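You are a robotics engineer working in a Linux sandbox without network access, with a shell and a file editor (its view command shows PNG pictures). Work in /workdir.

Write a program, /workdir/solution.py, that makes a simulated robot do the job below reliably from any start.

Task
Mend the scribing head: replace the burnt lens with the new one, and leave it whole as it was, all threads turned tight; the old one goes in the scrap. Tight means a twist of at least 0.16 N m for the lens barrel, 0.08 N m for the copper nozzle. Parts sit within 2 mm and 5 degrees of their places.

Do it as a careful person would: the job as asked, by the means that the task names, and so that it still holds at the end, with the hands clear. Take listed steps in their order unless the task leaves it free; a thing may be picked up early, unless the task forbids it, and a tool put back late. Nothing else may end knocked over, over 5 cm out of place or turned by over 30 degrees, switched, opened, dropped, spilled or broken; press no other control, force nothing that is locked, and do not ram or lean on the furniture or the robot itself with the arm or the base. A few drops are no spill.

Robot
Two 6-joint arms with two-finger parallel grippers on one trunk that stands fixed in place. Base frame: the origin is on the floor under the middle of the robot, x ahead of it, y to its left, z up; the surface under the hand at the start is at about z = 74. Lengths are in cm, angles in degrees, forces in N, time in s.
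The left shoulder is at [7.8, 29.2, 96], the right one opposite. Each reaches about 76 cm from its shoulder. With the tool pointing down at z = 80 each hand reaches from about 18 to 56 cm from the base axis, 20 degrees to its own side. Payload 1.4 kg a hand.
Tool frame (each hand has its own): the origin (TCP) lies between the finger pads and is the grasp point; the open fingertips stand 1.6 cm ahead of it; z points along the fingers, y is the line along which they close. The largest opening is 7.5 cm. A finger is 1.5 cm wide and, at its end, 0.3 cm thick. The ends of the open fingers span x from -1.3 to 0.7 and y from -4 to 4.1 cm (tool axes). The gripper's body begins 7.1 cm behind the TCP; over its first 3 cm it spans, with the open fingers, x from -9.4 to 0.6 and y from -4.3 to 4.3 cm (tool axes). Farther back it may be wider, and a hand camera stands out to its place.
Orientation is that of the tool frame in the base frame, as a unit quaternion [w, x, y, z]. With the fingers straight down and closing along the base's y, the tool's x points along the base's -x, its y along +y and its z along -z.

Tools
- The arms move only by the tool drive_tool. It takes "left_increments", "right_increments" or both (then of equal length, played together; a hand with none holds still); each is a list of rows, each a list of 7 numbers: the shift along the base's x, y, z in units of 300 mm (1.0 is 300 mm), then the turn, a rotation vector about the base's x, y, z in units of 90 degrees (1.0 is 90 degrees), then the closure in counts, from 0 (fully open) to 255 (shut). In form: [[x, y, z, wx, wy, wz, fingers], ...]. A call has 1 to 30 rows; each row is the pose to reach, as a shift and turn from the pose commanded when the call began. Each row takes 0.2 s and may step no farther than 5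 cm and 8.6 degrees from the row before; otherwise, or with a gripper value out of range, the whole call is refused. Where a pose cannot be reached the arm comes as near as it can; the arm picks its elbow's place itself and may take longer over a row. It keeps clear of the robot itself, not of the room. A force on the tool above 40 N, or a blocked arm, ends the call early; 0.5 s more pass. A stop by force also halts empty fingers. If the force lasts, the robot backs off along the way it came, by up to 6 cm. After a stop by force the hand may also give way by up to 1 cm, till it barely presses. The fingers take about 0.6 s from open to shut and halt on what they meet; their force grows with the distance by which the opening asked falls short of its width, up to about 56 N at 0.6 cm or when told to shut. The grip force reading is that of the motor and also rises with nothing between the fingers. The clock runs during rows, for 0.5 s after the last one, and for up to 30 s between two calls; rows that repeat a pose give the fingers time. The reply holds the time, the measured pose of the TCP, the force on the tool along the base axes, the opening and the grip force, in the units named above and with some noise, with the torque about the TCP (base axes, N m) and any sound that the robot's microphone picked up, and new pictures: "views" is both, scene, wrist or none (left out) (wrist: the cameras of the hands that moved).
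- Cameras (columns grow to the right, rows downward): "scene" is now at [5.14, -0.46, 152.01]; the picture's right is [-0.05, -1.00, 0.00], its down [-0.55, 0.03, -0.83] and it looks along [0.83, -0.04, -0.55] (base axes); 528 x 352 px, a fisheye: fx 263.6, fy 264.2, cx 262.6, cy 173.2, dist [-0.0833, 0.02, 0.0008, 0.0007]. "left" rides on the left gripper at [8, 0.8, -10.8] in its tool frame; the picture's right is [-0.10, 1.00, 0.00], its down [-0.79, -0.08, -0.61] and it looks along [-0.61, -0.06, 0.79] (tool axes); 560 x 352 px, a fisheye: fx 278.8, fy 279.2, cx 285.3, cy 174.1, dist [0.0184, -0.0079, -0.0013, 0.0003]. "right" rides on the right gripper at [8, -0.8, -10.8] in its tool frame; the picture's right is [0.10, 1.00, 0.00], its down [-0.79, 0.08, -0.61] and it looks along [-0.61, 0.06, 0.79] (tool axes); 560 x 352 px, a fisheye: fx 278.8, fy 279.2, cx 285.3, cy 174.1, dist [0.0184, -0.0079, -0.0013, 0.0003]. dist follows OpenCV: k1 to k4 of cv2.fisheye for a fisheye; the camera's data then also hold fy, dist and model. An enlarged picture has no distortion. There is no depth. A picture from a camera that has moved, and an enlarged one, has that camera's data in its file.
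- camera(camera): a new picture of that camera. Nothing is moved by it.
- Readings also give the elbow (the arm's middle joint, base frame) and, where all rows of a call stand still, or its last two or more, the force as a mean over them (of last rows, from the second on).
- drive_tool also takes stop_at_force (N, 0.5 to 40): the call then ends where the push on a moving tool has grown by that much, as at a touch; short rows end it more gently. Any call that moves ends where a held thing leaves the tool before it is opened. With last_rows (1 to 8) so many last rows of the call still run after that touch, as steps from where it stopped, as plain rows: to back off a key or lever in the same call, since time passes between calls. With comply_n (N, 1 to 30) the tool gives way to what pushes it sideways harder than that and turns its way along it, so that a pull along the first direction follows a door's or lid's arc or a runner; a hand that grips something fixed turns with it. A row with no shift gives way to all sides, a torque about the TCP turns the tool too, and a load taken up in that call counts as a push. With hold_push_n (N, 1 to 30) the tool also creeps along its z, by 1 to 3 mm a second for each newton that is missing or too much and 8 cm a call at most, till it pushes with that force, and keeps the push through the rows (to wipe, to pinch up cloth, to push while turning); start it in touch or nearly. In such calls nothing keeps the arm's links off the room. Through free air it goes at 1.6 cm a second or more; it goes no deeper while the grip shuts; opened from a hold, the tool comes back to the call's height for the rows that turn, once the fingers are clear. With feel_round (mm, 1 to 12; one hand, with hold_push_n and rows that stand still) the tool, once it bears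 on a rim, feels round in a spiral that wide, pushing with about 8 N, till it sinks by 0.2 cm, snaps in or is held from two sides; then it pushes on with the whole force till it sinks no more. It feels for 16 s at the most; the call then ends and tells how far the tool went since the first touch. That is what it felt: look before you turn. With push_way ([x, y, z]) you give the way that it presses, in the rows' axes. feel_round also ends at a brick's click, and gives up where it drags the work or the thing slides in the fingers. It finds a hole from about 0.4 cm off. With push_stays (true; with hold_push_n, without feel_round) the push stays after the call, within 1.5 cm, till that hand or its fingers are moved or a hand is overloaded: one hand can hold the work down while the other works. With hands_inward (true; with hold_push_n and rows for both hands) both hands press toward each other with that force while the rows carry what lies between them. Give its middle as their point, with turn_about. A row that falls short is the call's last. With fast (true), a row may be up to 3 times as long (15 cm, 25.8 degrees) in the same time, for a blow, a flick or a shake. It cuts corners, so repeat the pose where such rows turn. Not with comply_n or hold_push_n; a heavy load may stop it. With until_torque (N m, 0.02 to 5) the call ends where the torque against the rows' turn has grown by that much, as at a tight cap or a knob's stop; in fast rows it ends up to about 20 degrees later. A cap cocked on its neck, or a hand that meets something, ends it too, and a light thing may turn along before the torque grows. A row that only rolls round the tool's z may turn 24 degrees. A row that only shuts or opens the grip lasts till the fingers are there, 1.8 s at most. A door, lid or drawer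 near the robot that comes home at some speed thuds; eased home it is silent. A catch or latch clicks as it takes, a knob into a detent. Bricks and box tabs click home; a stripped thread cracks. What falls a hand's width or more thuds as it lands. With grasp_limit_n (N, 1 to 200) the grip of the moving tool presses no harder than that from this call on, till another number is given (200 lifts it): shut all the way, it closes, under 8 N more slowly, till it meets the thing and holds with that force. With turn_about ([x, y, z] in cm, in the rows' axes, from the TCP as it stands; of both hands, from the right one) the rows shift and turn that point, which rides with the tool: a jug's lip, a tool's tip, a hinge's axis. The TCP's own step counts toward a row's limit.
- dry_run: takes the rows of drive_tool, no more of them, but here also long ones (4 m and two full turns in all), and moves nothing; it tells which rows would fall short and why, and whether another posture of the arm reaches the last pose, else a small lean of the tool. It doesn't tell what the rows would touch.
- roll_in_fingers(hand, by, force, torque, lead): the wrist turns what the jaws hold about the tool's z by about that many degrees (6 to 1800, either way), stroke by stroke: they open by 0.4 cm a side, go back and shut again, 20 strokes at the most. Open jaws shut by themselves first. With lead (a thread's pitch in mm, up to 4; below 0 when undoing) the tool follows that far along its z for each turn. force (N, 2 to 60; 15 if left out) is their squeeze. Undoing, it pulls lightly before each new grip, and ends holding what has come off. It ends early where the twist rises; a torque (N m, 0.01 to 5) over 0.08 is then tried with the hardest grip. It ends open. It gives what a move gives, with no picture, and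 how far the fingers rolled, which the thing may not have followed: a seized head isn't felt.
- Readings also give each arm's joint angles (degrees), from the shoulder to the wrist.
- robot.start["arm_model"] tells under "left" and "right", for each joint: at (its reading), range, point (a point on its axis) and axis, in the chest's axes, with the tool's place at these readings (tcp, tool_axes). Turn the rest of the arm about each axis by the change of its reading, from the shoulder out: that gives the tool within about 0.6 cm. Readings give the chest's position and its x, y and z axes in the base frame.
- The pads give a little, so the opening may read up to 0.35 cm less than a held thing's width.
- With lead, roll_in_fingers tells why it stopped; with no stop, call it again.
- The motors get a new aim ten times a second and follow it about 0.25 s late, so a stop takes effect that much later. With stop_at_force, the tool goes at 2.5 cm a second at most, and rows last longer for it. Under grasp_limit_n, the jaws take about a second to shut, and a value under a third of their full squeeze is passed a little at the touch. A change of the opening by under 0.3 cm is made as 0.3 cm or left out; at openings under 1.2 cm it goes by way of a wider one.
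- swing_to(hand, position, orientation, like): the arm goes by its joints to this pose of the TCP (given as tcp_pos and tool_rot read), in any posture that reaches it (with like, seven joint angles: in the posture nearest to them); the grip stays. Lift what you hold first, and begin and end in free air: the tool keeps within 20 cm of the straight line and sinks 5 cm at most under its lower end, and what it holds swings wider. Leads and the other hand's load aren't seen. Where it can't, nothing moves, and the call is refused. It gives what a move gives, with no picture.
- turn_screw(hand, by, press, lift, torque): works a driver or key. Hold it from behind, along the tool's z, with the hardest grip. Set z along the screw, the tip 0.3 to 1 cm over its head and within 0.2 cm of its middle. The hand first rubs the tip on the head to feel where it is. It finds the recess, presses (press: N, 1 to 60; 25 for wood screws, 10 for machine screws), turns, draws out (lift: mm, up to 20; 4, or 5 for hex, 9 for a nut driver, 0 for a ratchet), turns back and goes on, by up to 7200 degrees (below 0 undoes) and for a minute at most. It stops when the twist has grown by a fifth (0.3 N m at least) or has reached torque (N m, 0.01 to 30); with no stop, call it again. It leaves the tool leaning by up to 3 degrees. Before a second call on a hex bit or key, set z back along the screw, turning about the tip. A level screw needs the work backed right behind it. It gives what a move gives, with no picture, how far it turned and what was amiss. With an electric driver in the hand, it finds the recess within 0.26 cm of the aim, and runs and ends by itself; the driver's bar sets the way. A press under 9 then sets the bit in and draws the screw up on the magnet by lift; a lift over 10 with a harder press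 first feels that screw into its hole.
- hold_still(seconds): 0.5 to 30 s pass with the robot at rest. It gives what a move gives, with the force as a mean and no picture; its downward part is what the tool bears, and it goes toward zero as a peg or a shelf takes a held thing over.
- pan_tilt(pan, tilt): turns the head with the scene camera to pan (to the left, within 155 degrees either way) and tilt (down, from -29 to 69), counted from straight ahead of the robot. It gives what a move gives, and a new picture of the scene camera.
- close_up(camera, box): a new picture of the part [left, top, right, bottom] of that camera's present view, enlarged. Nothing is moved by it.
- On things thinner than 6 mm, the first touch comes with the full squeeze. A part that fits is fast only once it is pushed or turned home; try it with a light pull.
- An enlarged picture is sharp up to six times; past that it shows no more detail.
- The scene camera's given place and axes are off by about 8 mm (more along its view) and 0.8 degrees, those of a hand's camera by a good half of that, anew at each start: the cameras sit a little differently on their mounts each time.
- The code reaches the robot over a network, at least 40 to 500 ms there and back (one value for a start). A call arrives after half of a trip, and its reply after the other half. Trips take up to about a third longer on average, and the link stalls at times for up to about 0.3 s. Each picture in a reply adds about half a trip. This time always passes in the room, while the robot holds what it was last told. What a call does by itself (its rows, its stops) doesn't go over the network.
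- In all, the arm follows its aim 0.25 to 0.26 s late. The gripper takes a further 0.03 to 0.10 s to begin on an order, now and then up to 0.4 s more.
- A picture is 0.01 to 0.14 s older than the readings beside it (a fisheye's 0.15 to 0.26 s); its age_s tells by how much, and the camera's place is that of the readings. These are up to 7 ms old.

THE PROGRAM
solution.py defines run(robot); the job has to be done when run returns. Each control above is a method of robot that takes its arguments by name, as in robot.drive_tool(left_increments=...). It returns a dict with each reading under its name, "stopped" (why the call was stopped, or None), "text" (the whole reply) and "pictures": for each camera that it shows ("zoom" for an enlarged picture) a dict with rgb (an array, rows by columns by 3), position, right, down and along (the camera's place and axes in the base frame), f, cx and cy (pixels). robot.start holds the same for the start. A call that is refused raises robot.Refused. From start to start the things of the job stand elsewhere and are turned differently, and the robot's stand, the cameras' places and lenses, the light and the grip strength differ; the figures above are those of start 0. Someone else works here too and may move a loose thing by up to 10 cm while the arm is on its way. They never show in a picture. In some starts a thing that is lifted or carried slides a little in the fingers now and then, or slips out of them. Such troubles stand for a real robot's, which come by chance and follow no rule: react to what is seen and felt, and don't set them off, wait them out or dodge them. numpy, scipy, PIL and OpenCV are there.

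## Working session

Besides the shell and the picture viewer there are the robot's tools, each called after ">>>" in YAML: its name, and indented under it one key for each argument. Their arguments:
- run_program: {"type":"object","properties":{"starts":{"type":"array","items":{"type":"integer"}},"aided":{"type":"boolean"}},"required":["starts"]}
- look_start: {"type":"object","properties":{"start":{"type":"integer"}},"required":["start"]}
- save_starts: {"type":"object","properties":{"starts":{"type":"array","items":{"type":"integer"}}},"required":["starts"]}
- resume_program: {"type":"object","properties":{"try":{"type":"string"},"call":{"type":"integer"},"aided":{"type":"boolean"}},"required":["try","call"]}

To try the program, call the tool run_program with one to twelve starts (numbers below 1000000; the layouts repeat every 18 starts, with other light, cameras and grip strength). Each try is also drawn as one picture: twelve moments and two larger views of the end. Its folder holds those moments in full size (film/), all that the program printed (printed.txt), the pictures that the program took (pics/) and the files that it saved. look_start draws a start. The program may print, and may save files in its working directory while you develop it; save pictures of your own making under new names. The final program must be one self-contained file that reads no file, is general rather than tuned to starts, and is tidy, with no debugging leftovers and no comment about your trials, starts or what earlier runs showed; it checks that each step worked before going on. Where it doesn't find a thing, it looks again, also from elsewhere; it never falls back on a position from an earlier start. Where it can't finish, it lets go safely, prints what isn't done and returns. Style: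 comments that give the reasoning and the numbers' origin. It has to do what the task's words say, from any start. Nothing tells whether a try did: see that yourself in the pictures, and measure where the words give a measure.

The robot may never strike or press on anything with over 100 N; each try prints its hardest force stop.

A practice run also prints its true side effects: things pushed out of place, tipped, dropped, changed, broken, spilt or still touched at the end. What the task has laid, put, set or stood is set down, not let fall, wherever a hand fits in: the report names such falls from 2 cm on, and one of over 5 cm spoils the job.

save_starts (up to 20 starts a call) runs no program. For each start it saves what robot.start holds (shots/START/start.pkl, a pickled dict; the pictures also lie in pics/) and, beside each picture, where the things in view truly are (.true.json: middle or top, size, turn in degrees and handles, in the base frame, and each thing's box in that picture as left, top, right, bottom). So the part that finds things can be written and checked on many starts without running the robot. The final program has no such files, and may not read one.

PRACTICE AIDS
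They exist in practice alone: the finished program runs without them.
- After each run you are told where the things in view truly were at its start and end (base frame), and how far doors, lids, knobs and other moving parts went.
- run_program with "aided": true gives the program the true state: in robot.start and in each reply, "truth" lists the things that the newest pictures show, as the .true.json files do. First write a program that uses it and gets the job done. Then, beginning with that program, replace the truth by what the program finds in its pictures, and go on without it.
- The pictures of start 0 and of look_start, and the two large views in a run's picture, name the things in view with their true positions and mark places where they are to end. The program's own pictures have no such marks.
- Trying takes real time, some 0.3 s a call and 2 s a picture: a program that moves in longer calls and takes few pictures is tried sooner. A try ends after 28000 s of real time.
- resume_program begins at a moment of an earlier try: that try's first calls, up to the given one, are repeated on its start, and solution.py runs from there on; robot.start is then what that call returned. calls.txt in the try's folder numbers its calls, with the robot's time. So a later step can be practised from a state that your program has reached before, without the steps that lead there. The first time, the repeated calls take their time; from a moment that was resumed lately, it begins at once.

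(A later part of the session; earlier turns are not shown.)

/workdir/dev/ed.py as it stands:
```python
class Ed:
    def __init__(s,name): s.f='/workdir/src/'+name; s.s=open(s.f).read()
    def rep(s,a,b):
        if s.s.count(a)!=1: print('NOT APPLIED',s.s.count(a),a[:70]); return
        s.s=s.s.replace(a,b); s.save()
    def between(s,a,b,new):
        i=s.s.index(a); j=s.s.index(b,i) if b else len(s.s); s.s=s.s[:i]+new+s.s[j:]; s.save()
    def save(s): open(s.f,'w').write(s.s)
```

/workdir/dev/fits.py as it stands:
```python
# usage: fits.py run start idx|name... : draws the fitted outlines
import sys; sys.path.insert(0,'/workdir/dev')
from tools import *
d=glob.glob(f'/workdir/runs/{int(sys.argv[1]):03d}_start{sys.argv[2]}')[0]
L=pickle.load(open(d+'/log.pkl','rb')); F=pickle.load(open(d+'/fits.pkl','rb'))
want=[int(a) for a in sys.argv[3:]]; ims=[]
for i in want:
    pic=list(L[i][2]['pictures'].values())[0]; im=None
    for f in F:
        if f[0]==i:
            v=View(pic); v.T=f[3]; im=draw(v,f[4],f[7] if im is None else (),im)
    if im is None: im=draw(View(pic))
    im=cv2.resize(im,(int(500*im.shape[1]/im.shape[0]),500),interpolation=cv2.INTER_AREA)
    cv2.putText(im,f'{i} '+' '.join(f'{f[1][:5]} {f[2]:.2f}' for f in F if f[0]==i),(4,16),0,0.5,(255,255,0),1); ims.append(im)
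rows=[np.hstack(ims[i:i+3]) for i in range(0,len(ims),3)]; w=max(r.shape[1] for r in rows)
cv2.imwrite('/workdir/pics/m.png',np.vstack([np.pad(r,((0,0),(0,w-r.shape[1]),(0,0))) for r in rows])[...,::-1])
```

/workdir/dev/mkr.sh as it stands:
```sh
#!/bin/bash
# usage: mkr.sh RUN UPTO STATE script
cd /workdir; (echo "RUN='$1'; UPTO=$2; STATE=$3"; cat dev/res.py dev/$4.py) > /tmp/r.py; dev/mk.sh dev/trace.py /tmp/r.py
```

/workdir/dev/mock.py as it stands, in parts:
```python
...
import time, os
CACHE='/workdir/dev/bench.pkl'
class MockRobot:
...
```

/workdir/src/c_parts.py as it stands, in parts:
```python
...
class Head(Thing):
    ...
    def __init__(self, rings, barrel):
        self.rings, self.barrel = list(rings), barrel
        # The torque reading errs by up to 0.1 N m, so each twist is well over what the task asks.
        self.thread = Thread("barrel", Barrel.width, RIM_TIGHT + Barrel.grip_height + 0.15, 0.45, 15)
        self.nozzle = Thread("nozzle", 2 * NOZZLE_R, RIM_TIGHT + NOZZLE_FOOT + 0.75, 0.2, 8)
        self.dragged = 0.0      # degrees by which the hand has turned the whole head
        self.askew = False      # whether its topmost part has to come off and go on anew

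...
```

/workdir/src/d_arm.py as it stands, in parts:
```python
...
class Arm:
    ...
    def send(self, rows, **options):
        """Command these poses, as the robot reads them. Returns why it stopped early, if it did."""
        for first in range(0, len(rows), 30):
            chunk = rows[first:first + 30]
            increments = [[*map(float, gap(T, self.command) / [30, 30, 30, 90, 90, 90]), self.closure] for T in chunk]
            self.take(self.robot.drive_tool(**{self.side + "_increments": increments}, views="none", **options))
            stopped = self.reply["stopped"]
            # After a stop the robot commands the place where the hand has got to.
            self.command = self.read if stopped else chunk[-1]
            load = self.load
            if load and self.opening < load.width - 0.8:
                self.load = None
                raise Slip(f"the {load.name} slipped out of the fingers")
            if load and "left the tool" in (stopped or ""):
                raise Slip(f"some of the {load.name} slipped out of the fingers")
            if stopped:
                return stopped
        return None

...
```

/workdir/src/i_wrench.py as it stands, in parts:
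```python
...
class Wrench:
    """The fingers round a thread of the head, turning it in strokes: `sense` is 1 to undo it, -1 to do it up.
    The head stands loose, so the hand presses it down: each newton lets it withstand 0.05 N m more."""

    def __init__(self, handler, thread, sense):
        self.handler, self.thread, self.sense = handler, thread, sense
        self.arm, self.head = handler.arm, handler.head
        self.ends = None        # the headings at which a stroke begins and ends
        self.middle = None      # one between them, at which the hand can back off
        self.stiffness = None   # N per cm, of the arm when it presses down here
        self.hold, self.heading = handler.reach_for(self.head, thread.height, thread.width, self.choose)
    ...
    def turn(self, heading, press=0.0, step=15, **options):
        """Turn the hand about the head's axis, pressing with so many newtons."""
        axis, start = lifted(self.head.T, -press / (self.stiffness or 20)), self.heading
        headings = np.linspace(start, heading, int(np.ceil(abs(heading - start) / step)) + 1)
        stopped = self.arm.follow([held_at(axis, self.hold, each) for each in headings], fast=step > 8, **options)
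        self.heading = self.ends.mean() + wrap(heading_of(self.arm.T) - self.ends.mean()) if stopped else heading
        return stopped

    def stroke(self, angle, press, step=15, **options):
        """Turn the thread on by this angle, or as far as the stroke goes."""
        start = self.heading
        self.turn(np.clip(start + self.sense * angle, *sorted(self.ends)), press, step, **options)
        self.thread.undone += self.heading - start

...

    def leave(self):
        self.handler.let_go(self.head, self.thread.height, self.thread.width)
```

```bash
cd /workdir; for r in 019_start57 021_start106; do sed -n '/out of reach/,$p' runs/$r/dbg.txt | grep " lag " | awk 'NR%4==1' | cut -c1-100; echo; done; python3 - <<'E'
import pickle
L=pickle.load(open('/workdir/runs/028_start96/log.pkl','rb'))
print(L[230][1]); print(L[230][2]['stopped']); print(L[230][2]['text'][:400]); print([k for k in L[230][2]])
E
```

```text
 245   lag [-0.07  0.01  0.58  0.54 -0.66  2.18] F [ 3.34  1.42 11.2 ] M -0.13 hd 118.2 z 88.35
 249   lag [-0.06 -0.04  0.41  0.55 -0.82  3.9 ] F [ 0.4 -0.1  6.5] M 0.13 hd 117.9 z 88.36
 253   lag [-0.06 -0.03  0.4   0.6  -0.93  4.69] F [-1.96 -1.78  6.38] M 0.29 hd 116.7 z 88.35

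 245   lag [ 0.11 -0.05  0.38  0.49 -0.05  2.77] F [ 0.5   1.38 14.03] M -0.09 hd 143.2 z 88.1
 249   lag [ 0.1  -0.04  0.17  0.7  -0.08  4.49] F [1.3 0.8 9. ] M 0.14 hd 142.9 z 88.15
 253   lag [ 0.06  0.01  0.18  0.67 -0.13  5.43] F [-0.88 -1.27  4.93] M 0.22 hd 141.8 z 88.16

{'left_increments': [[0.0, 0.0, 0.0, 0.0, 0.0, 0.0, 43], [0.0, 0.0, 0.0, 0.0, 0.0, 0.0, 43], [0.0, 0.0, 0.0, 0.0, 0.0, 0.0, 43]], 'views': 'none'}
None
clock: 772.1
left_tcp_pos: [48.15, 1.74, 83.48]
left_tool_rot: [0.144, 0.526, 0.834, -0.09]
left_contact_force: [0.9, -0.4, 0.6]
left_mean force: [-0.17, -0.26, -0.19]
left_moment: [-0.02, 0.02, -0.02]
left_opening: 6.22
left_grip_force: 0.0
left_joint angles: [33.1, 51.3, 0.0, 63.5, 48.3, 80.1, -30.0]
left_elbow: [24.9, 17.71, 112.51]
left hand out of reach, approached as far as the arm can: row 
['stopped', 'text', 'clock', 'left_tcp_pos', 'left_tool_rot', 'left_contact_force', 'left_mean force', 'left_moment', 'left_opening', 'left_grip_force', 'left_joint angles', 'left_elbow', 'left hand out of reach, approached as far as the arm can', 'right_tcp_pos', 'right_tool_rot', 'right_contact_force', 'right_mean force', 'right_moment', 'right_opening', 'right_grip_force', 'right_joint angles', 'right_elbow', "left joints allow a turn about the tool's z of", 'chest position', 'chest axes', 'head pan, tilt', 'truth', 'pictures']
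```

```bash
cd /workdir/dev; cat > /tmp/e.py <<'E'
import sys; sys.path.insert(0,'/workdir/dev')
from ed import Ed
e=Ed('i_wrench.py')
e.between('''        start = self.heading
        while self.room > 1:''','''    def leave(self):''','''        start, tight = self.heading, False
        while self.room > 1 and not tight:
            # The wrist winds up by 0.15 N m a degree, and a thread draws tight over some 15 degrees.
            loose = self.arm.moment[2] < 0.4 * torque and abs(self.heading - start) > 4
            self.stroke(7 if loose else torque / 0.3, press, 8)
            if self.arm.moment[2] > torque:
                self.turn(self.heading, press, rest=0)
                tight = self.arm.moment[2] > torque
        self.arm.send([self.arm.read])      # unwound, the hand does not spring aside as it opens
        return tight

''')
e.rep("each newton lets it withstand 0.05 N m more","each newton lets it withstand about 0.04 N m more")
e=Ed('d_arm.py')
e.rep('''            # After a stop the robot commands the place where the hand has got to.
            self.command = self.read if stopped else chunk[-1]
''','''            # After a stop, or a row that fell short, the robot commands the place where the hand has got to.
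            self.command = self.read if stopped or "out of reach" in self.reply["text"] else chunk[-1]
''')
e=Ed('c_parts.py')
e.rep("0.45, 15)","0.45, 20)"); e.rep("0.2, 8)","0.2, 10)")
E
python3 /tmp/e.py; ./mkr.sh 020_start73 85 1 r4
```

```text
(no output)
```

>>> resume_program:
  try: "020_start73"
  call: 85
  aided: true

```text
start 73: the program ran to its end; ended at 1388 s after 427 calls; force stops 0; side effects: none; picture: runs/029_start73/film.png
truly, at the start (base frame, cm): scribing head middle [33.2, -6.2, 76.6], turned -47.0 degrees; lens middle [50.5, -28.8, 74.9], turned 18.0 degrees; lens barrel middle [33.2, -6.2, 82.7], turned -47.0 degrees; copper nozzle middle [33.2, -6.2, 87.5], turned -47.0 degrees; scrap top [40.7, 15.5, 74.4], turned 96.0 degrees; scrap tray middle [40.7, 15.5, 75.1], turned -84.0 degrees; lens coaster middle [43.5, -21.0, 74.3], turned -90.0 degrees; leaflet middle [61.4, -0.3, 88.3], turned -88.0 degrees; red hose plug middle [35.3, 41.8, 74.7], turned -180.0 degrees; green hose plug middle [31.1, 43.3, 74.7], turned -180.0 degrees
truly, at the end (base frame, cm): scribing head middle [33.2, -6.1, 76.6], turned -47.0 degrees; lens middle [33.2, -6.1, 79.7], turned 34.0 degrees; spacer ring middle [45.5, -0.3, 74.9], turned -120.0 degrees; cover window middle [38.3, -28.7, 74.9], turned -63.0 degrees; gas ring middle [45.5, -12.2, 74.9], turned -89.0 degrees; lens barrel middle [29.5, -18.0, 78.4], turned 54.0 degrees; copper nozzle middle [29.5, -18.0, 83.2], turned 54.0 degrees; burnt lens middle [57.5, -28.5, 74.9], turned 6.0 degrees; scrap top [40.7, 15.5, 74.4], turned 96.0 degrees; green hose plug middle [31.1, 43.3, 74.7], turned -180.0 degrees; red hose plug middle [35.3, 41.8, 74.7], turned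 -180.0 degrees; yellow hose plug middle [39.5, 43.3, 74.7], turned -180.0 degrees; white hose plug middle [43.7, 41.8, 74.7], turned -180.0 degrees; blue hose plug middle [47.9, 43.3, 74.7], turned -180.0 degrees; lens coaster middle [43.5, -21.0, 74.3], turned -90.0 degrees; scrap tray middle [40.7, 15.5, 75.1], turned -84.0 degrees
Trouble: the burnt lens is not where or as it was.
Trouble: the burnt lens is not where or as it was.
Trouble: the burnt lens is not where or as it was.
Trouble: the spacer ring is not where or as it was.
Trouble: the spacer ring is not where or as it was.
Trouble: the spacer ring is not where or as it was.
Trouble: the burnt lens is not where or as it was.
Trouble: the burnt lens is not where or as it was.
Trouble: the burnt lens is not where or as it was.
Trouble: the burnt lens is not where or as it was.
Trouble: the gas ring is not where or as it was.
Trouble: the spacer ring and the head can't be seen together.
Not finished: the head is not whole; the threads are not tight; the burnt lens has not been seen in the scrap.
```

```bash
cd /workdir; cat > dev/brief.sh <<'E'
#!/bin/bash
# usage: brief.sh RUNDIR : the trace without the head's inspection
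sed -n '/RESUMED/,$p' /workdir/runs/$1/dbg.txt | grep -vE " lag |fit head|check |inspect|scan |  off " | sed -E 's/head \[[^]]*\] y[-0-9]* t[0-9]*; //; s/ t None//; s/ genuine / g/; s/  +/ /g; s/\[ /[/g' | cut -c1-${2:-230}
E
chmod +x dev/brief.sh; dev/brief.sh 029_start73 | grep -v route | head -130
```

```text
 15 RESUMED
 19 TRUE lens [50.5, -28.8, 74.9] y18 t0; spacer [40.0, -9.4, 75.7] y-93 t90; cover [41.4, -9.4, 75.7] y-93 t90; gas [46.5, -9.4, 74.9] y-121 t180; barrel [33.2, -20.3, 78.4] y15 t0; burnt [38.2, -9.5, 75.8] y-90 t90
 19 find_missing 
 23 spot barrel 0 [32.1 -20. 79.2] axis [0.02 0. 1. ] toppled True
 48 spot burnt lens 1 [37.1 -20.7 75.5] axis [0.01 -0. 1. ] toppled True
 49 spot cover window 1 [40.5 -9.2 75.6] axis [1. -0.07 0.01] toppled True
 50 spot gas ring 1 [45.6 -9.3 74.8] axis [-0.02 -0.01 -1. ] toppled True
 54 spot new lens 1 [49.5 -28.7 74.9] axis [0. 0.01 1. ] toppled True
 61 spot spacer ring 1 [39.1 -9.2 75.7] axis [1. -0.07 0.01] toppled True
 61 TRUE lens [50.5, -28.8, 74.9] y18 t0; spacer [40.0, -9.4, 75.7] y-93 t90; cover [41.4, -9.4, 75.7] y-93 t90; gas [46.5, -9.4, 74.9] y-121 t180; barrel [33.2, -20.3, 78.4] y15 t0; burnt [38.2, -9.5, 75.8] y-90 t90
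 61 pick new lens
 64 fit new lens 0.95 d [-0.2 0.37 -0.18 -0.68 1.14 -0.01] at [49.27 -28.31 73.78] gTrue
 66 fit new lens 0.89 d [0.03 0.13 -0.05 0.12 -0.38 0.05] at [49.3 -28.18 73.72] gTrue
 69 squeeze (15, 3.49) True 3.39
 70 set_down new lens t 293.0
 72 fit new lens 1.00 d [0.02 -0.07 -0.01 0.01 -0.19 -0. ] at [28.46 6.16 76.05] gTrue
 77 fit new lens 0.94 d [0.16 0.08 0.32 -0.23 0.44 -0. ] at [28.5 6.18 74.32] gTrue
 77 TRUE lens [29.6, 5.7, 74.9] y51 t0; spacer [40.0, -9.4, 75.7] y-93 t90; cover [41.4, -9.4, 75.7] y-93 t90; gas [46.5, -9.4, 74.9] y-121 t180; barrel [33.2, -20.3, 78.4] y15 t0; burnt [38.2, -9.5, 75.8] y-90 t90
 77 pick barrel
 80 fit barrel 1.00 d [-0.02 -0.09 -0.13 -0.48 -0.25 -0.01] at [32. -20.13 73.97]
 82 fit barrel 0.91 d [-0.03 0.15 -0.06 -0.01 -0.09 -0.02] at [31.97 -19.98 73.91]
 85 squeeze (45, 4.64) True 4.64
 86 set_down barrel t 342.8
 88 fit barrel 0.76 d [0.03 0.12 -0.01 0.95 0.08 0. ] at [28.34 -17.71 75.92]
 93 fit barrel 1.00 d [0.24 0.11 0.01 -0.05 -0.16 -0. ] at [28.58 -17.8 74.01]
 93 TRUE lens [29.6, 5.7, 74.9] y51 t0; spacer [40.0, -9.4, 75.7] y-93 t90; cover [41.4, -9.4, 75.7] y-93 t90; gas [46.5, -9.4, 74.9] y-121 t180; barrel [29.5, -18.0, 78.4] y54 t0; burnt [38.2, -9.5, 75.8] y-90 t90
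 93 pick burnt lens
 96 fit burnt lens 0.00 d [0. 0. 0. 0. 0. 0.] at [37.06 -20.71 74.64] gFalse
 96 !! the burnt lens is not where or as it was
 100 TRUE lens [29.6, 5.7, 74.9] y51 t0; spacer [40.0, -9.4, 75.7] y-93 t90; cover [41.4, -9.4, 75.7] y-93 t90; gas [46.5, -9.4, 74.9] y-121 t180; barrel [29.5, -18.0, 78.4] y54 t0; burnt [38.2, -9.5, 75.8] y-90 t90
 100 find_missing 
 108 spot burnt lens 1 [28.9 -22.3 74.7] axis [0. 0.08 1. ] toppled True
 108 TRUE lens [29.6, 5.7, 74.9] y51 t0; spacer [40.0, -9.4, 75.7] y-93 t90; cover [41.4, -9.4, 75.7] y-93 t90; gas [46.5, -9.4, 74.9] y-121 t180; barrel [29.5, -18.0, 78.4] y54 t0; burnt [38.2, -9.5, 75.8] y-90 t90
 108 pick burnt lens
 112 fit burnt lens 0.00 d [0. 0. 0. 0. 0. 0.] at [28.93 -22.35 73.81] gFalse
 112 !! the burnt lens is not where or as it was
 116 TRUE lens [29.6, 5.7, 74.9] y51 t0; spacer [40.0, -9.4, 75.7] y-93 t90; cover [41.4, -9.4, 75.7] y-93 t90; gas [46.5, -9.4, 74.9] y-121 t180; barrel [29.5, -18.0, 78.4] y54 t0; burnt [38.2, -9.5, 75.8] y-90 t90
 116 find_missing 
 124 spot burnt lens 1 [31.6 -20.9 74.6] axis [0.01 -0.01 1. ] toppled True
 124 TRUE lens [29.6, 5.7, 74.9] y51 t0; spacer [40.0, -9.4, 75.7] y-93 t90; cover [41.4, -9.4, 75.7] y-93 t90; gas [46.5, -9.4, 74.9] y-121 t180; barrel [29.5, -18.0, 78.4] y54 t0; burnt [38.2, -9.5, 75.8] y-90 t90
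 124 pick burnt lens
 127 fit burnt lens 0.00 d [0. 0. 0. 0. 0. 0.] at [31.58 -20.89 73.72] gFalse
 127 !! the burnt lens is not where or as it was
 131 TRUE lens [29.6, 5.7, 74.9] y51 t0; spacer [40.0, -9.4, 75.7] y-93 t90; cover [41.4, -9.4, 75.7] y-93 t90; gas [46.5, -9.4, 74.9] y-121 t180; barrel [29.5, -18.0, 78.4] y54 t0; burnt [38.2, -9.5, 75.8] y-90 t90
 131 find_missing 
 135 spot burnt lens 1 [37.4 -9.1 75.6] axis [1. -0.03 0.04] toppled True
 135 TRUE lens [29.6, 5.7, 74.9] y51 t0; spacer [40.0, -9.4, 75.7] y-93 t90; cover [41.4, -9.4, 75.7] y-93 t90; gas [46.5, -9.4, 74.9] y-121 t180; barrel [29.5, -18.0, 78.4] y54 t0; burnt [38.2, -9.5, 75.8] y-90 t90
 135 pick cover window
 138 fit cover window 1.00 d [-0.4 0.32 -0.07 0.11 1.75 0.8 ] at [39.25 -8.82 75.55] gTrue
 140 fit cover window 0.88 d [0.11 0. 0.02 -0.04 -0.4 -0.04] at [39.36 -8.82 75.57] gTrue
 142 squeeze (15, 3.49) True 3.36
 144 set_down cover window t 546.7
 146 fit cover window 0.96 d [0.08 0.1 -0.03 0.43 0.03 0.44] at [36.38 -26.76 77.67] gTrue
 153 fit cover window 1.00 d [0.12 0.16 -0.31 0.32 0.02 -0.08] at [36.32 -26.77 75.43] gTrue
 153 TRUE lens [29.6, 5.7, 74.9] y51 t0; spacer [37.4, -26.7, 75.7] y-176 t90; cover [37.6, -28.1, 75.7] y-176 t90; gas [46.5, -9.4, 74.9] y-121 t180; barrel [29.5, -18.0, 78.4] y54 t0; burnt [38.2, -9.5, 75.8] y-90 t90
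 153 pick cover window
 156 fit cover window 1.00 d [-0.12 0.2 -0.05 -0.73 -0.06 0.45] at [36.2 -26.57 75.38] gTrue
 158 fit cover window 0.80 d [0.01 0.07 -0.01 0.29 0.04 0.16] at [36.21 -26.5 75.37] gTrue
 162 squeeze (15, 3.49) True 3.36
 163 set_down cover window t 611.1
 165 fit cover window 0.72 d [0.16 0.19 0.14 0.41 -0.86 0. ] at [36.48 -27.54 76.08] gTrue
 170 fit cover window 1.00 d [0.82 -0.39 -0.28 -0.84 1.23 0. ] at [37.07 -28.22 73.72] gTrue
 170 TRUE lens [29.6, 5.7, 74.9] y51 t0; spacer [34.9, -25.7, 74.9] y163 t0; cover [38.3, -28.7, 74.9] y-63 t0; gas [46.5, -9.4, 74.9] y-121 t180; barrel [29.5, -18.0, 78.4] y54 t0; burnt [38.2, -9.5, 75.8] y-90 t90
 170 pick spacer ring
 173 fit spacer ring 0.00 d [0. 0. 0. 0. 0. 0.] at [38.17 -9.14 75.72] gFalse
 173 !! the spacer ring is not where or as it was
 177 TRUE lens [29.6, 5.7, 74.9] y51 t0; spacer [34.9, -25.7, 74.9] y163 t0; cover [38.3, -28.7, 74.9] y-63 t0; gas [46.5, -9.4, 74.9] y-121 t180; barrel [29.5, -18.0, 78.4] y54 t0; burnt [38.2, -9.5, 75.8] y-90 t90
 177 find_missing 
 190 spot spacer ring 1 [33.9 -25.1 74.9] axis [0.01 -0.01 1. ] toppled True
 190 TRUE lens [29.6, 5.7, 74.9] y51 t0; spacer [34.9, -25.7, 74.9] y163 t0; cover [38.3, -28.7, 74.9] y-63 t0; gas [46.5, -9.4, 74.9] y-121 t180; barrel [29.5, -18.0, 78.4] y54 t0; burnt [38.2, -9.5, 75.8] y-90 t90
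 190 pick spacer ring
 193 fit spacer ring 0.00 d [0. 0. 0. 0. 0. 0.] at [33.88 -25.14 74.04] gFalse
 193 !! the spacer ring is not where or as it was
 197 TRUE lens [29.6, 5.7, 74.9] y51 t0; spacer [34.9, -25.7, 74.9] y163 t0; cover [38.3, -28.7, 74.9] y-63 t0; gas [46.5, -9.4, 74.9] y-121 t180; barrel [29.5, -18.0, 78.4] y54 t0; burnt [38.2, -9.5, 75.8] y-90 t90
 197 find_missing 
 214 spot spacer ring 1 [33.9 -25.2 75. ] axis [0.01 -0.04 1. ] toppled True
 214 TRUE lens [29.6, 5.7, 74.9] y51 t0; spacer [34.9, -25.7, 74.9] y163 t0; cover [38.3, -28.7, 74.9] y-63 t0; gas [46.5, -9.4, 74.9] y-121 t180; barrel [29.5, -18.0, 78.4] y54 t0; burnt [38.2, -9.5, 75.8] y-90 t90
 214 pick spacer ring
 217 fit spacer ring 0.00 d [0. 0. 0. 0. 0. 0.] at [33.94 -25.22 74.06] gFalse
 217 !! the spacer ring is not where or as it was
 221 TRUE lens [29.6, 5.7, 74.9] y51 t0; spacer [34.9, -25.7, 74.9] y163 t0; cover [38.3, -28.7, 74.9] y-63 t0; gas [46.5, -9.4, 74.9] y-121 t180; barrel [29.5, -18.0, 78.4] y54 t0; burnt [38.2, -9.5, 75.8] y-90 t90
 221 find_missing 
 235 spot spacer ring 1 [34. -25.3 75. ] axis [0.02 -0.03 1. ] toppled True
 235 TRUE lens [29.6, 5.7, 74.9] y51 t0; spacer [34.9, -25.7, 74.9] y163 t0; cover [38.3, -28.7, 74.9] y-63 t0; gas [46.5, -9.4, 74.9] y-121 t180; barrel [29.5, -18.0, 78.4] y54 t0; burnt [38.2, -9.5, 75.8] y-90 t90
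 235 pick spacer ring
 238 fit spacer ring 0.99 d [-0.13 -0.09 -0.16 -2.04 0.53 0.02] at [33.81 -25.39 73.93] gTrue
 240 fit spacer ring 0.83 d [0.03 0.01 -0.02 -0.39 -0.71 -0.1 ] at [33.84 -25.38 73.91] gTrue
 244 squeeze (15, 3.49) True 3.36
 245 set_down spacer ring t 869.9
 247 fit spacer ring 0.70 d [-0.18 0.09 0.28 1.01 -1.9 0. ] at [46.22 2.31 76.33] gTrue
 252 fit spacer ring 0.94 d [0.12 0.41 0.06 -0.47 1. -0. ] at [46.44 2.47 74.06] gTrue
 252 TRUE lens [29.6, 5.7, 74.9] y51 t0; spacer [47.7, 1.8, 74.9] y-151 t0; cover [38.3, -28.7, 74.9] y-63 t0; gas [46.5, -9.4, 74.9] y-121 t180; barrel [29.5, -18.0, 78.4] y54 t0; burnt [38.2, -9.5, 75.8] y-90 t90
 252 pick burnt lens
 255 fit burnt lens 0.81 d [-0.44 0.17 0.09 0.02 2.6 1.5 ] at [36.05 -8.89 75.62] gTrue
 257 fit burnt lens 0.83 d [-0.03 0.05 -0.01 0.01 -0.4 0.07] at [36.01 -8.84 75.61] gTrue
 259 squeeze (15, 3.49) True 3.36
 260 set_down burnt lens t 919.3
 262 fit burnt lens 0.71 d [0.18 -0.03 -0.11 0.84 0.07 0.38] at [30.5 -26.9 77.48] gTrue
 268 fit burnt lens 0.82 d [0.08 0.1 -0.37 -0.74 -0.08 -0.59] at [30.32 -26.94 75.38] gTrue
 268 TRUE lens [29.6, 5.7, 74.9] y51 t0; spacer [47.7, 1.8, 74.9] y-151 t0; cover [38.3, -28.7, 74.9] y-63 t0; gas [46.5, -9.4, 74.9] y-121 t180; barrel [29.5, -18.0, 78.4] y54 t0; burnt [31.6, -28.2, 75.7] y-176 t90
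 268 pick burnt lens
 271 fit burnt lens 0.00 d [0. 0. 0. 0. 0. 0.] at [30.32 -26.94 75.38] gTrue
 271 !! the burnt lens is not where or as it was
 275 TRUE lens [29.6, 5.7, 74.9] y51 t0; spacer [47.7, 1.8, 74.9] y-151 t0; cover [38.3, -28.7, 74.9] y-63 t0; gas [46.5, -9.4, 74.9] y-121 t180; barrel [29.5, -18.0, 78.4] y54 t0; burnt [31.6, -28.2, 75.7] y-176 t90
 275 find_missing 
 284 spot burnt lens 1 [30.6 -28.1 75.3] axis [0.07 -1. 0.01] toppled True
 284 TRUE lens [29.6, 5.7, 74.9] y51 t0; spacer [47.7, 1.8, 74.9] y-151 t0; cover [38.3, -28.7, 74.9] y-63 t0; gas [46.5, -9.4, 74.9] y-121 t180; barrel [29.5, -18.0, 78.4] y54 t0; burnt [31.6, -28.2, 75.7] y-176 t90
 284 pick burnt lens
 287 fit burnt lens 0.00 d [0. 0. 0. 0. 0. 0.] at [30.58 -27.23 75.27] gTrue
 287 !! the burnt lens is not where or as it was
 291 TRUE lens [29.6, 5.7, 74.9] y51 t0; spacer [47.7, 1.8, 74.9] y-151 t0; cover [38.3, -28.7, 74.9] y-63 t0; gas [46.5, -9.4, 74.9] y-121 t180; barrel [29.5, -18.0, 78.4] y54 t0; burnt [31.6, -28.2, 75.7] y-176 t90
 291 find_missing 
 296 spot burnt lens 1 [30.7 -28.1 75.4] axis [0.07 -1. 0.03] toppled True
 296 TRUE lens [29.6, 5.7, 74.9] y51 t0; spacer [47.7, 1.8, 74.9] y-151 t0; cover [38.3, -28.7, 74.9] y-63 t0; gas [46.5, -9.4, 74.9] y-121 t180; barrel [29.5, -18.0, 78.4] y54 t0; burnt [31.6, -28.2, 75.7] y-176 t90
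 296 pick burnt lens
 299 fit burnt lens 0.65 d [-0.4 0.54 -0.05 -0.18 0.01 0.94] at [30.2 -26.63 75.32] gTrue
 301 fit burnt lens 0.57 d [-0.09 0.12 0.09 2.4 0.21 0.08] at [30.11 -26.52 75.4 ] gTrue
 304 fit burnt lens 0.49 d [-0.01 0.03 0.04 -0.3 -0.03 -0.75] at [30.2 -26.61 75.36] gTrue
 304 !! the burnt lens is not where or as it was
 308 TRUE lens [29.6, 5.7, 74.9] y51 t0; spacer [47.7, 1.8, 74.9] y-151 t0; cover [38.3, -28.7, 74.9] y-63 t0; gas [46.5, -9.4, 74.9] y-121 t180; barrel [29.5, -18.0, 78.4] y54 t0; burnt [31.6, -28.2, 75.7] y-176 t90
 308 find_missing 
 313 spot burnt lens 1 [30.6 -28.1 75.4] axis [0.07 -1. 0.03] toppled True
 313 TRUE lens [29.6, 5.7, 74.9] y51 t0; spacer [47.7, 1.8, 74.9] y-151 t0; cover [38.3, -28.7, 74.9] y-63 t0; gas [46.5, -9.4, 74.9] y-121 t180; barrel [29.5, -18.0, 78.4] y54 t0; burnt [31.6, -28.2, 75.7] y-176 t90
 313 pick burnt lens
 316 fit burnt lens 0.00 d [0. 0. 0. 0. 0. 0.] at [30.58 -27.2 75.39] gTrue
 316 !! the burnt lens is not where or as it was
 320 TRUE lens [29.6, 5.7, 74.9] y51 t0; spacer [47.7, 1.8, 74.9] y-151 t0; cover [38.3, -28.7, 74.9] y-63 t0; gas [46.5, -9.4, 74.9] y-121 t180; barrel [29.5, -18.0, 78.4] y54 t0; burnt [31.6, -28.2, 75.7] y-176 t90
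 320 find_missing 
 329 spot burnt lens 1 [30.6 -28.1 75.3] axis [0.07 -1. 0.01] toppled True
 329 TRUE lens [29.6, 5.7, 74.9] y51 t0; spacer [47.7, 1.8, 74.9] y-151 t0; cover [38.3, -28.7, 74.9] y-63 t0; gas [46.5, -9.4, 74.9] y-121 t180; barrel [29.5, -18.0, 78.4] y54 t0; burnt [31.6, -28.2, 75.7] y-176 t90
```

```bash
cd /workdir; dev/brief.sh 029_start73 | grep -v route | tail -n +131 | cut -c1-200; python3 dev/fits.py 29 73 48 108 193 271 301 165
```

```text
 329 pick burnt lens
 332 fit burnt lens 0.76 d [-0.37 0.52 0.12 0.86 0.08 0.46] at [30.18 -26.72 75.43] gTrue
 334 fit burnt lens 0.65 d [0.02 0.09 0.01 -0.11 -0.04 0.12] at [30.2 -26.62 75.44] gTrue
 335 squeeze (15, 3.49) True 3.36
 336 set_down burnt lens t 1197.5
 339 fit burnt lens 0.81 d [0.06 0.01 0.11 0.21 0.22 0. ] at [56.42 -27.72 75.93] gTrue
 346 fit burnt lens 1.00 d [0.1 0.03 -0.43 -1.02 1.09 0. ] at [56.34 -27.77 73.57] gTrue
 346 TRUE lens [29.6, 5.7, 74.9] y51 t0; spacer [47.7, 1.8, 74.9] y-151 t0; cover [38.3, -28.7, 74.9] y-63 t0; gas [46.5, -9.4, 74.9] y-121 t180; barrel [29.5, -18.0, 78.4] y54 t0; burnt [57.5, -28.5,
 346 pick gas ring
 349 fit gas ring 0.79 d [-0.21 0.4 -0.17 -0.65 0.42 0.01] at [45.42 -8.85 75.54] gTrue
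 351 fit gas ring 0.66 d [-0.14 0.2 0.07 0.22 -0.26 -0. ] at [45.28 -8.65 75.61] gTrue
 355 squeeze (15, 3.49) True 3.39
 356 set_down gas ring t 1248.2
 359 fit gas ring 0.80 d [0.14 0.08 -0.01 -0.33 -0.16 0.02] at [40.86 -14.44 77.7 ] gTrue
 364 fit gas ring 0.09 d [0.14 0.04 -1.26 0.53 0.25 1.51] at [40.77 -14.57 74.48] gFalse
 364 !! the gas ring is not where or as it was
 368 TRUE lens [29.6, 5.7, 74.9] y51 t0; spacer [47.7, 1.8, 74.9] y-151 t0; cover [38.3, -28.7, 74.9] y-63 t0; gas [42.7, -16.5, 75.0] y-85 t4; barrel [29.5, -18.0, 78.4] y54 t0; burnt [57.5, -28.5, 7
 368 find_missing 
 370 spot gas ring 1 [41.5 -16.2 75.1] axis [0.01 0.07 1. ] toppled True
 370 TRUE lens [29.6, 5.7, 74.9] y51 t0; spacer [47.7, 1.8, 74.9] y-151 t0; cover [38.3, -28.7, 74.9] y-63 t0; gas [42.7, -16.5, 75.0] y-85 t4; barrel [29.5, -18.0, 78.4] y54 t0; burnt [57.5, -28.5, 7
 370 pick gas ring
 373 fit gas ring 0.94 d [-0. 0.13 -0.19 -0.96 -0.04 0.02] at [41.51 -16.17 74.01] gTrue
 375 fit gas ring 0.92 d [0.01 0.05 -0.03 0.3 -0.42 0.06] at [41.52 -16.12 73.97] gTrue
 378 squeeze (15, 3.49) True 3.42
 379 set_down gas ring t 1297.4
 381 fit gas ring 1.00 d [-0.05 -0.03 -0.03 0.11 -0.18 0. ] at [44.31 -11.65 76.03] gTrue
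 387 fit gas ring 0.91 d [0.14 0.01 -0.08 -0.69 0.8 -0. ] at [44.38 -11.83 73.92] gTrue
 387 TRUE lens [29.6, 5.7, 74.9] y51 t0; spacer [47.7, 1.8, 74.9] y-151 t0; cover [38.3, -28.7, 74.9] y-63 t0; gas [45.5, -12.2, 74.9] y-89 t0; barrel [29.5, -18.0, 78.4] y54 t0; burnt [57.5, -28.5, 7
 387 pick new lens head
 390 fit new lens 0.93 d [-0.01 -0.02 -0.02 -0.33 -0.1 -0. ] at [28.48 6.16 74.3 ] gTrue
 392 fit new lens 0.96 d [-0.03 0.1 -0.04 0.44 -0.08 -0.01] at [28.45 6.26 74.25] gTrue
 394 squeeze (15, 3.49) True 3.39
 395 put_on new lens t 1321.6
 397 fit new lens 0.94 d [0.02 -0.03 0.01 -0.13 0.09 0. ] at [32.41 -5.79 80.62] gTrue
 399 fit new lens 0.91 d [-0.01 0.01 -0.03 0.02 0.08 -0. ] at [32.3 -5.63 79.68] gTrue
 401 fit new lens 0.87 d [0.03 -0. 0.03 0.17 -0.08 -0. ] at [32.13 -5.61 79.56] gTrue
 403 fit new lens 0.97 d [0.01 0.02 -0.06 0.16 -0.04 -0. ] at [32.13 -5.54 78.82] gTrue
 406 fit new lens 0.93 d [-0.03 0.03 -0.04 -0.52 0.6 0. ] at [32.1 -5.64 78.87] gTrue
 406 TRUE lens [33.2, -6.1, 79.7] y34 t0; spacer [47.7, 1.8, 74.9] y-151 t0; cover [38.3, -28.7, 74.9] y-63 t0; gas [45.5, -12.2, 74.9] y-89 t0; barrel [29.5, -18.0, 78.4] y54 t0; burnt [57.5, -28.5, 
 406 pick spacer ring head
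 409 fit spacer ring 0.97 d [0.08 -0.16 -0.05 0.07 0.22 -0. ] at [46.51 2.31 74.01] gTrue
 411 fit spacer ring 0.93 d [0.12 -0.02 -0.06 0.01 -0.46 -0. ] at [46.63 2.29 73.95] gTrue
 414 squeeze (15, 3.49) True 3.39
 415 put_on spacer ring t 1349.9
 417 fit spacer ring 0.55 d [-0.12 0.02 0.14 0.4 -0.29 0. ] at [32.09 -5.46 82.32] gTrue
 417 fit spacer ring 0.55 d [-0.12 0.02 0.14 0.4 -0.29 0. ] at [32.09 -5.46 82.32] gTrue
 417 seek head
 419 spot head 1 [32.3 -6. 77.3] axis [0.01 -0.01 1. ] toppled False
 421 fit spacer ring 0.59 d [-0.09 0.04 0.01 -0.46 0.59 0. ] at [32.34 -5.78 82.23] gTrue
 421 fit spacer ring 0.59 d [-0.09 0.04 0.01 -0.46 0.59 0. ] at [32.34 -5.78 82.23] gTrue
 421 seek head
 423 spot head 1 [32.4 -6. 77.3] axis [0.01 0. 1. ] toppled False
 425 fit spacer ring 0.56 d [-0.12 0. 0.15 0.26 -0.08 -0. ] at [32.4 -5.72 82.39] gTrue
 425 fit spacer ring 0.56 d [-0.12 0. 0.15 0.26 -0.07 -0. ] at [32.4 -5.72 82.39] gTrue
 425 seek head
 427 spot head 1 [32.4 -6. 77.3] axis [0.01 -0. 1. ] toppled False
 429 fit spacer ring 0.57 d [-0.12 0.01 0.14 0.27 -0.11 -0. ] at [32.41 -5.73 82.33] gTrue
 429 fit spacer ring 0.57 d [-0.12 0. 0.15 0.23 -0.19 -0. ] at [32.4 -5.74 82.34] gTrue
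 429 seek head
 431 spot head 1 [32.4 -6. 77.3] axis [0.01 0. 1. ] toppled False
 431 !! the spacer ring and the head can't be seen together
 431 leave 
 431 set_down spacer ring
 433 fit spacer ring 0.66 d [-0.12 0.03 0.13 0.38 -0.46 -0. ] at [44.33 0.28 76.11] gTrue
 438 fit spacer ring 0.95 d [0.07 0.16 0.05 -0.88 0.76 -0. ] at [44.4 0.15 74.05] gTrue
 438 TRUE lens [33.2, -6.1, 79.7] y34 t0; spacer [45.5, -0.3, 74.9] y-120 t0; cover [38.3, -28.7, 74.9] y-63 t0; gas [45.5, -12.2, 74.9] y-89 t0; barrel [29.5, -18.0, 78.4] y54 t0; burnt [57.5, -28.5,
 441 TRUE lens [33.2, -6.1, 79.7] y34 t0; spacer [45.5, -0.3, 74.9] y-120 t0; cover [38.3, -28.7, 74.9] y-63 t0; gas [45.5, -12.2, 74.9] y-89 t0; barrel [29.5, -18.0, 78.4] y54 t0; burnt [57.5, -28.5,
```

View /workdir/pics/m.png

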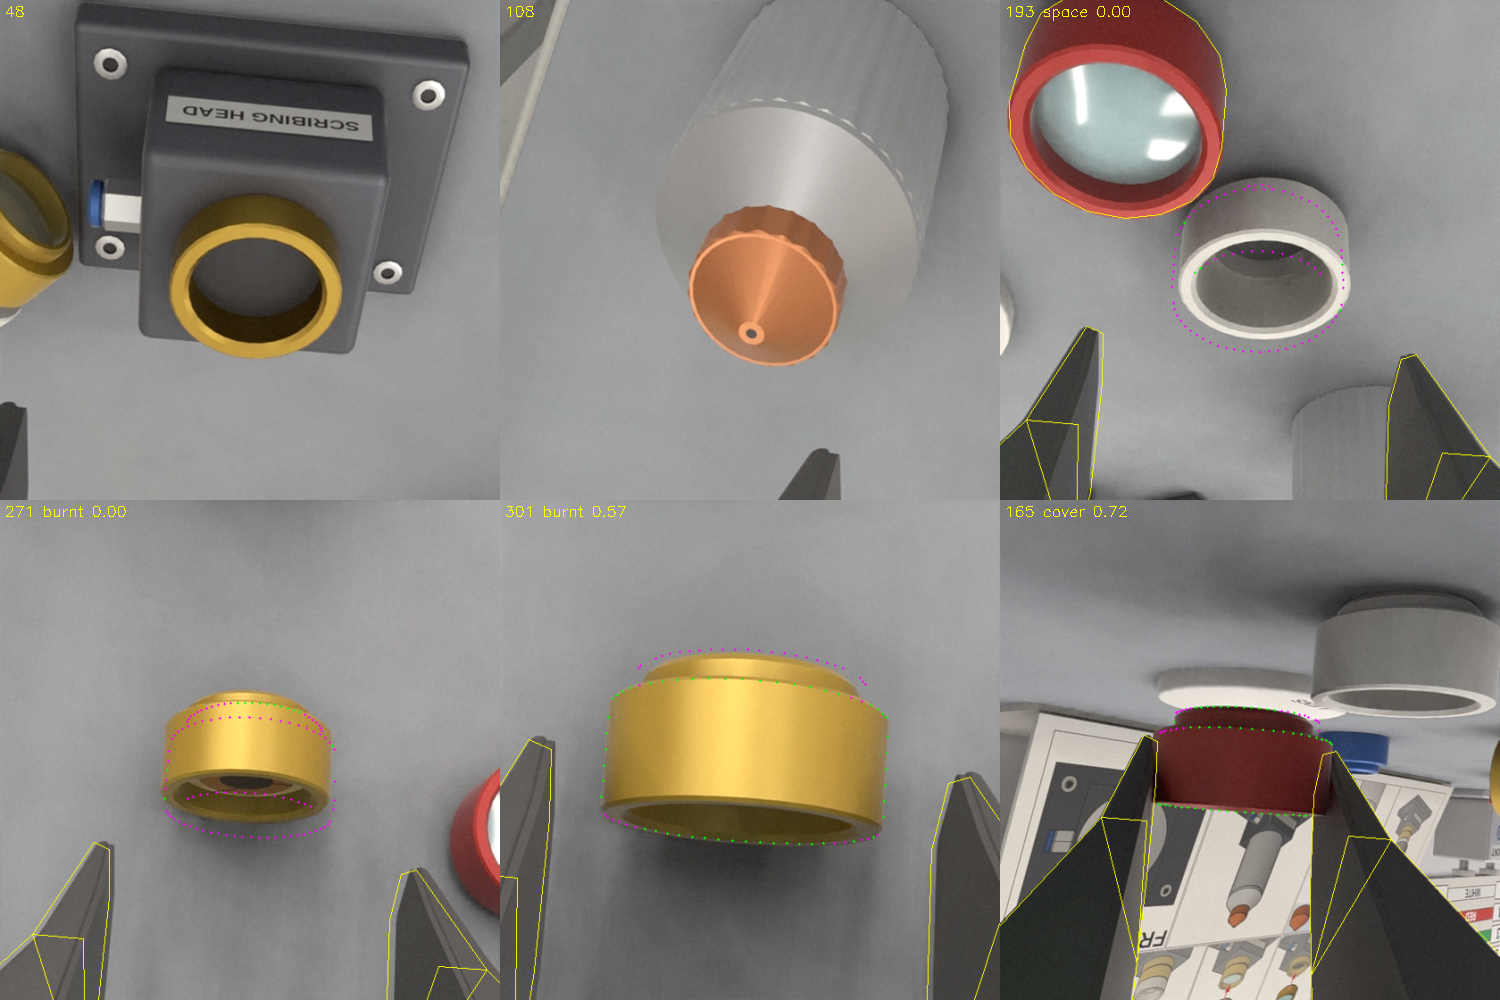

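```bash
cd /workdir; python3 dev/fits.py 29 73 417 240 247 409 351 339
```

```text
(no output)
```

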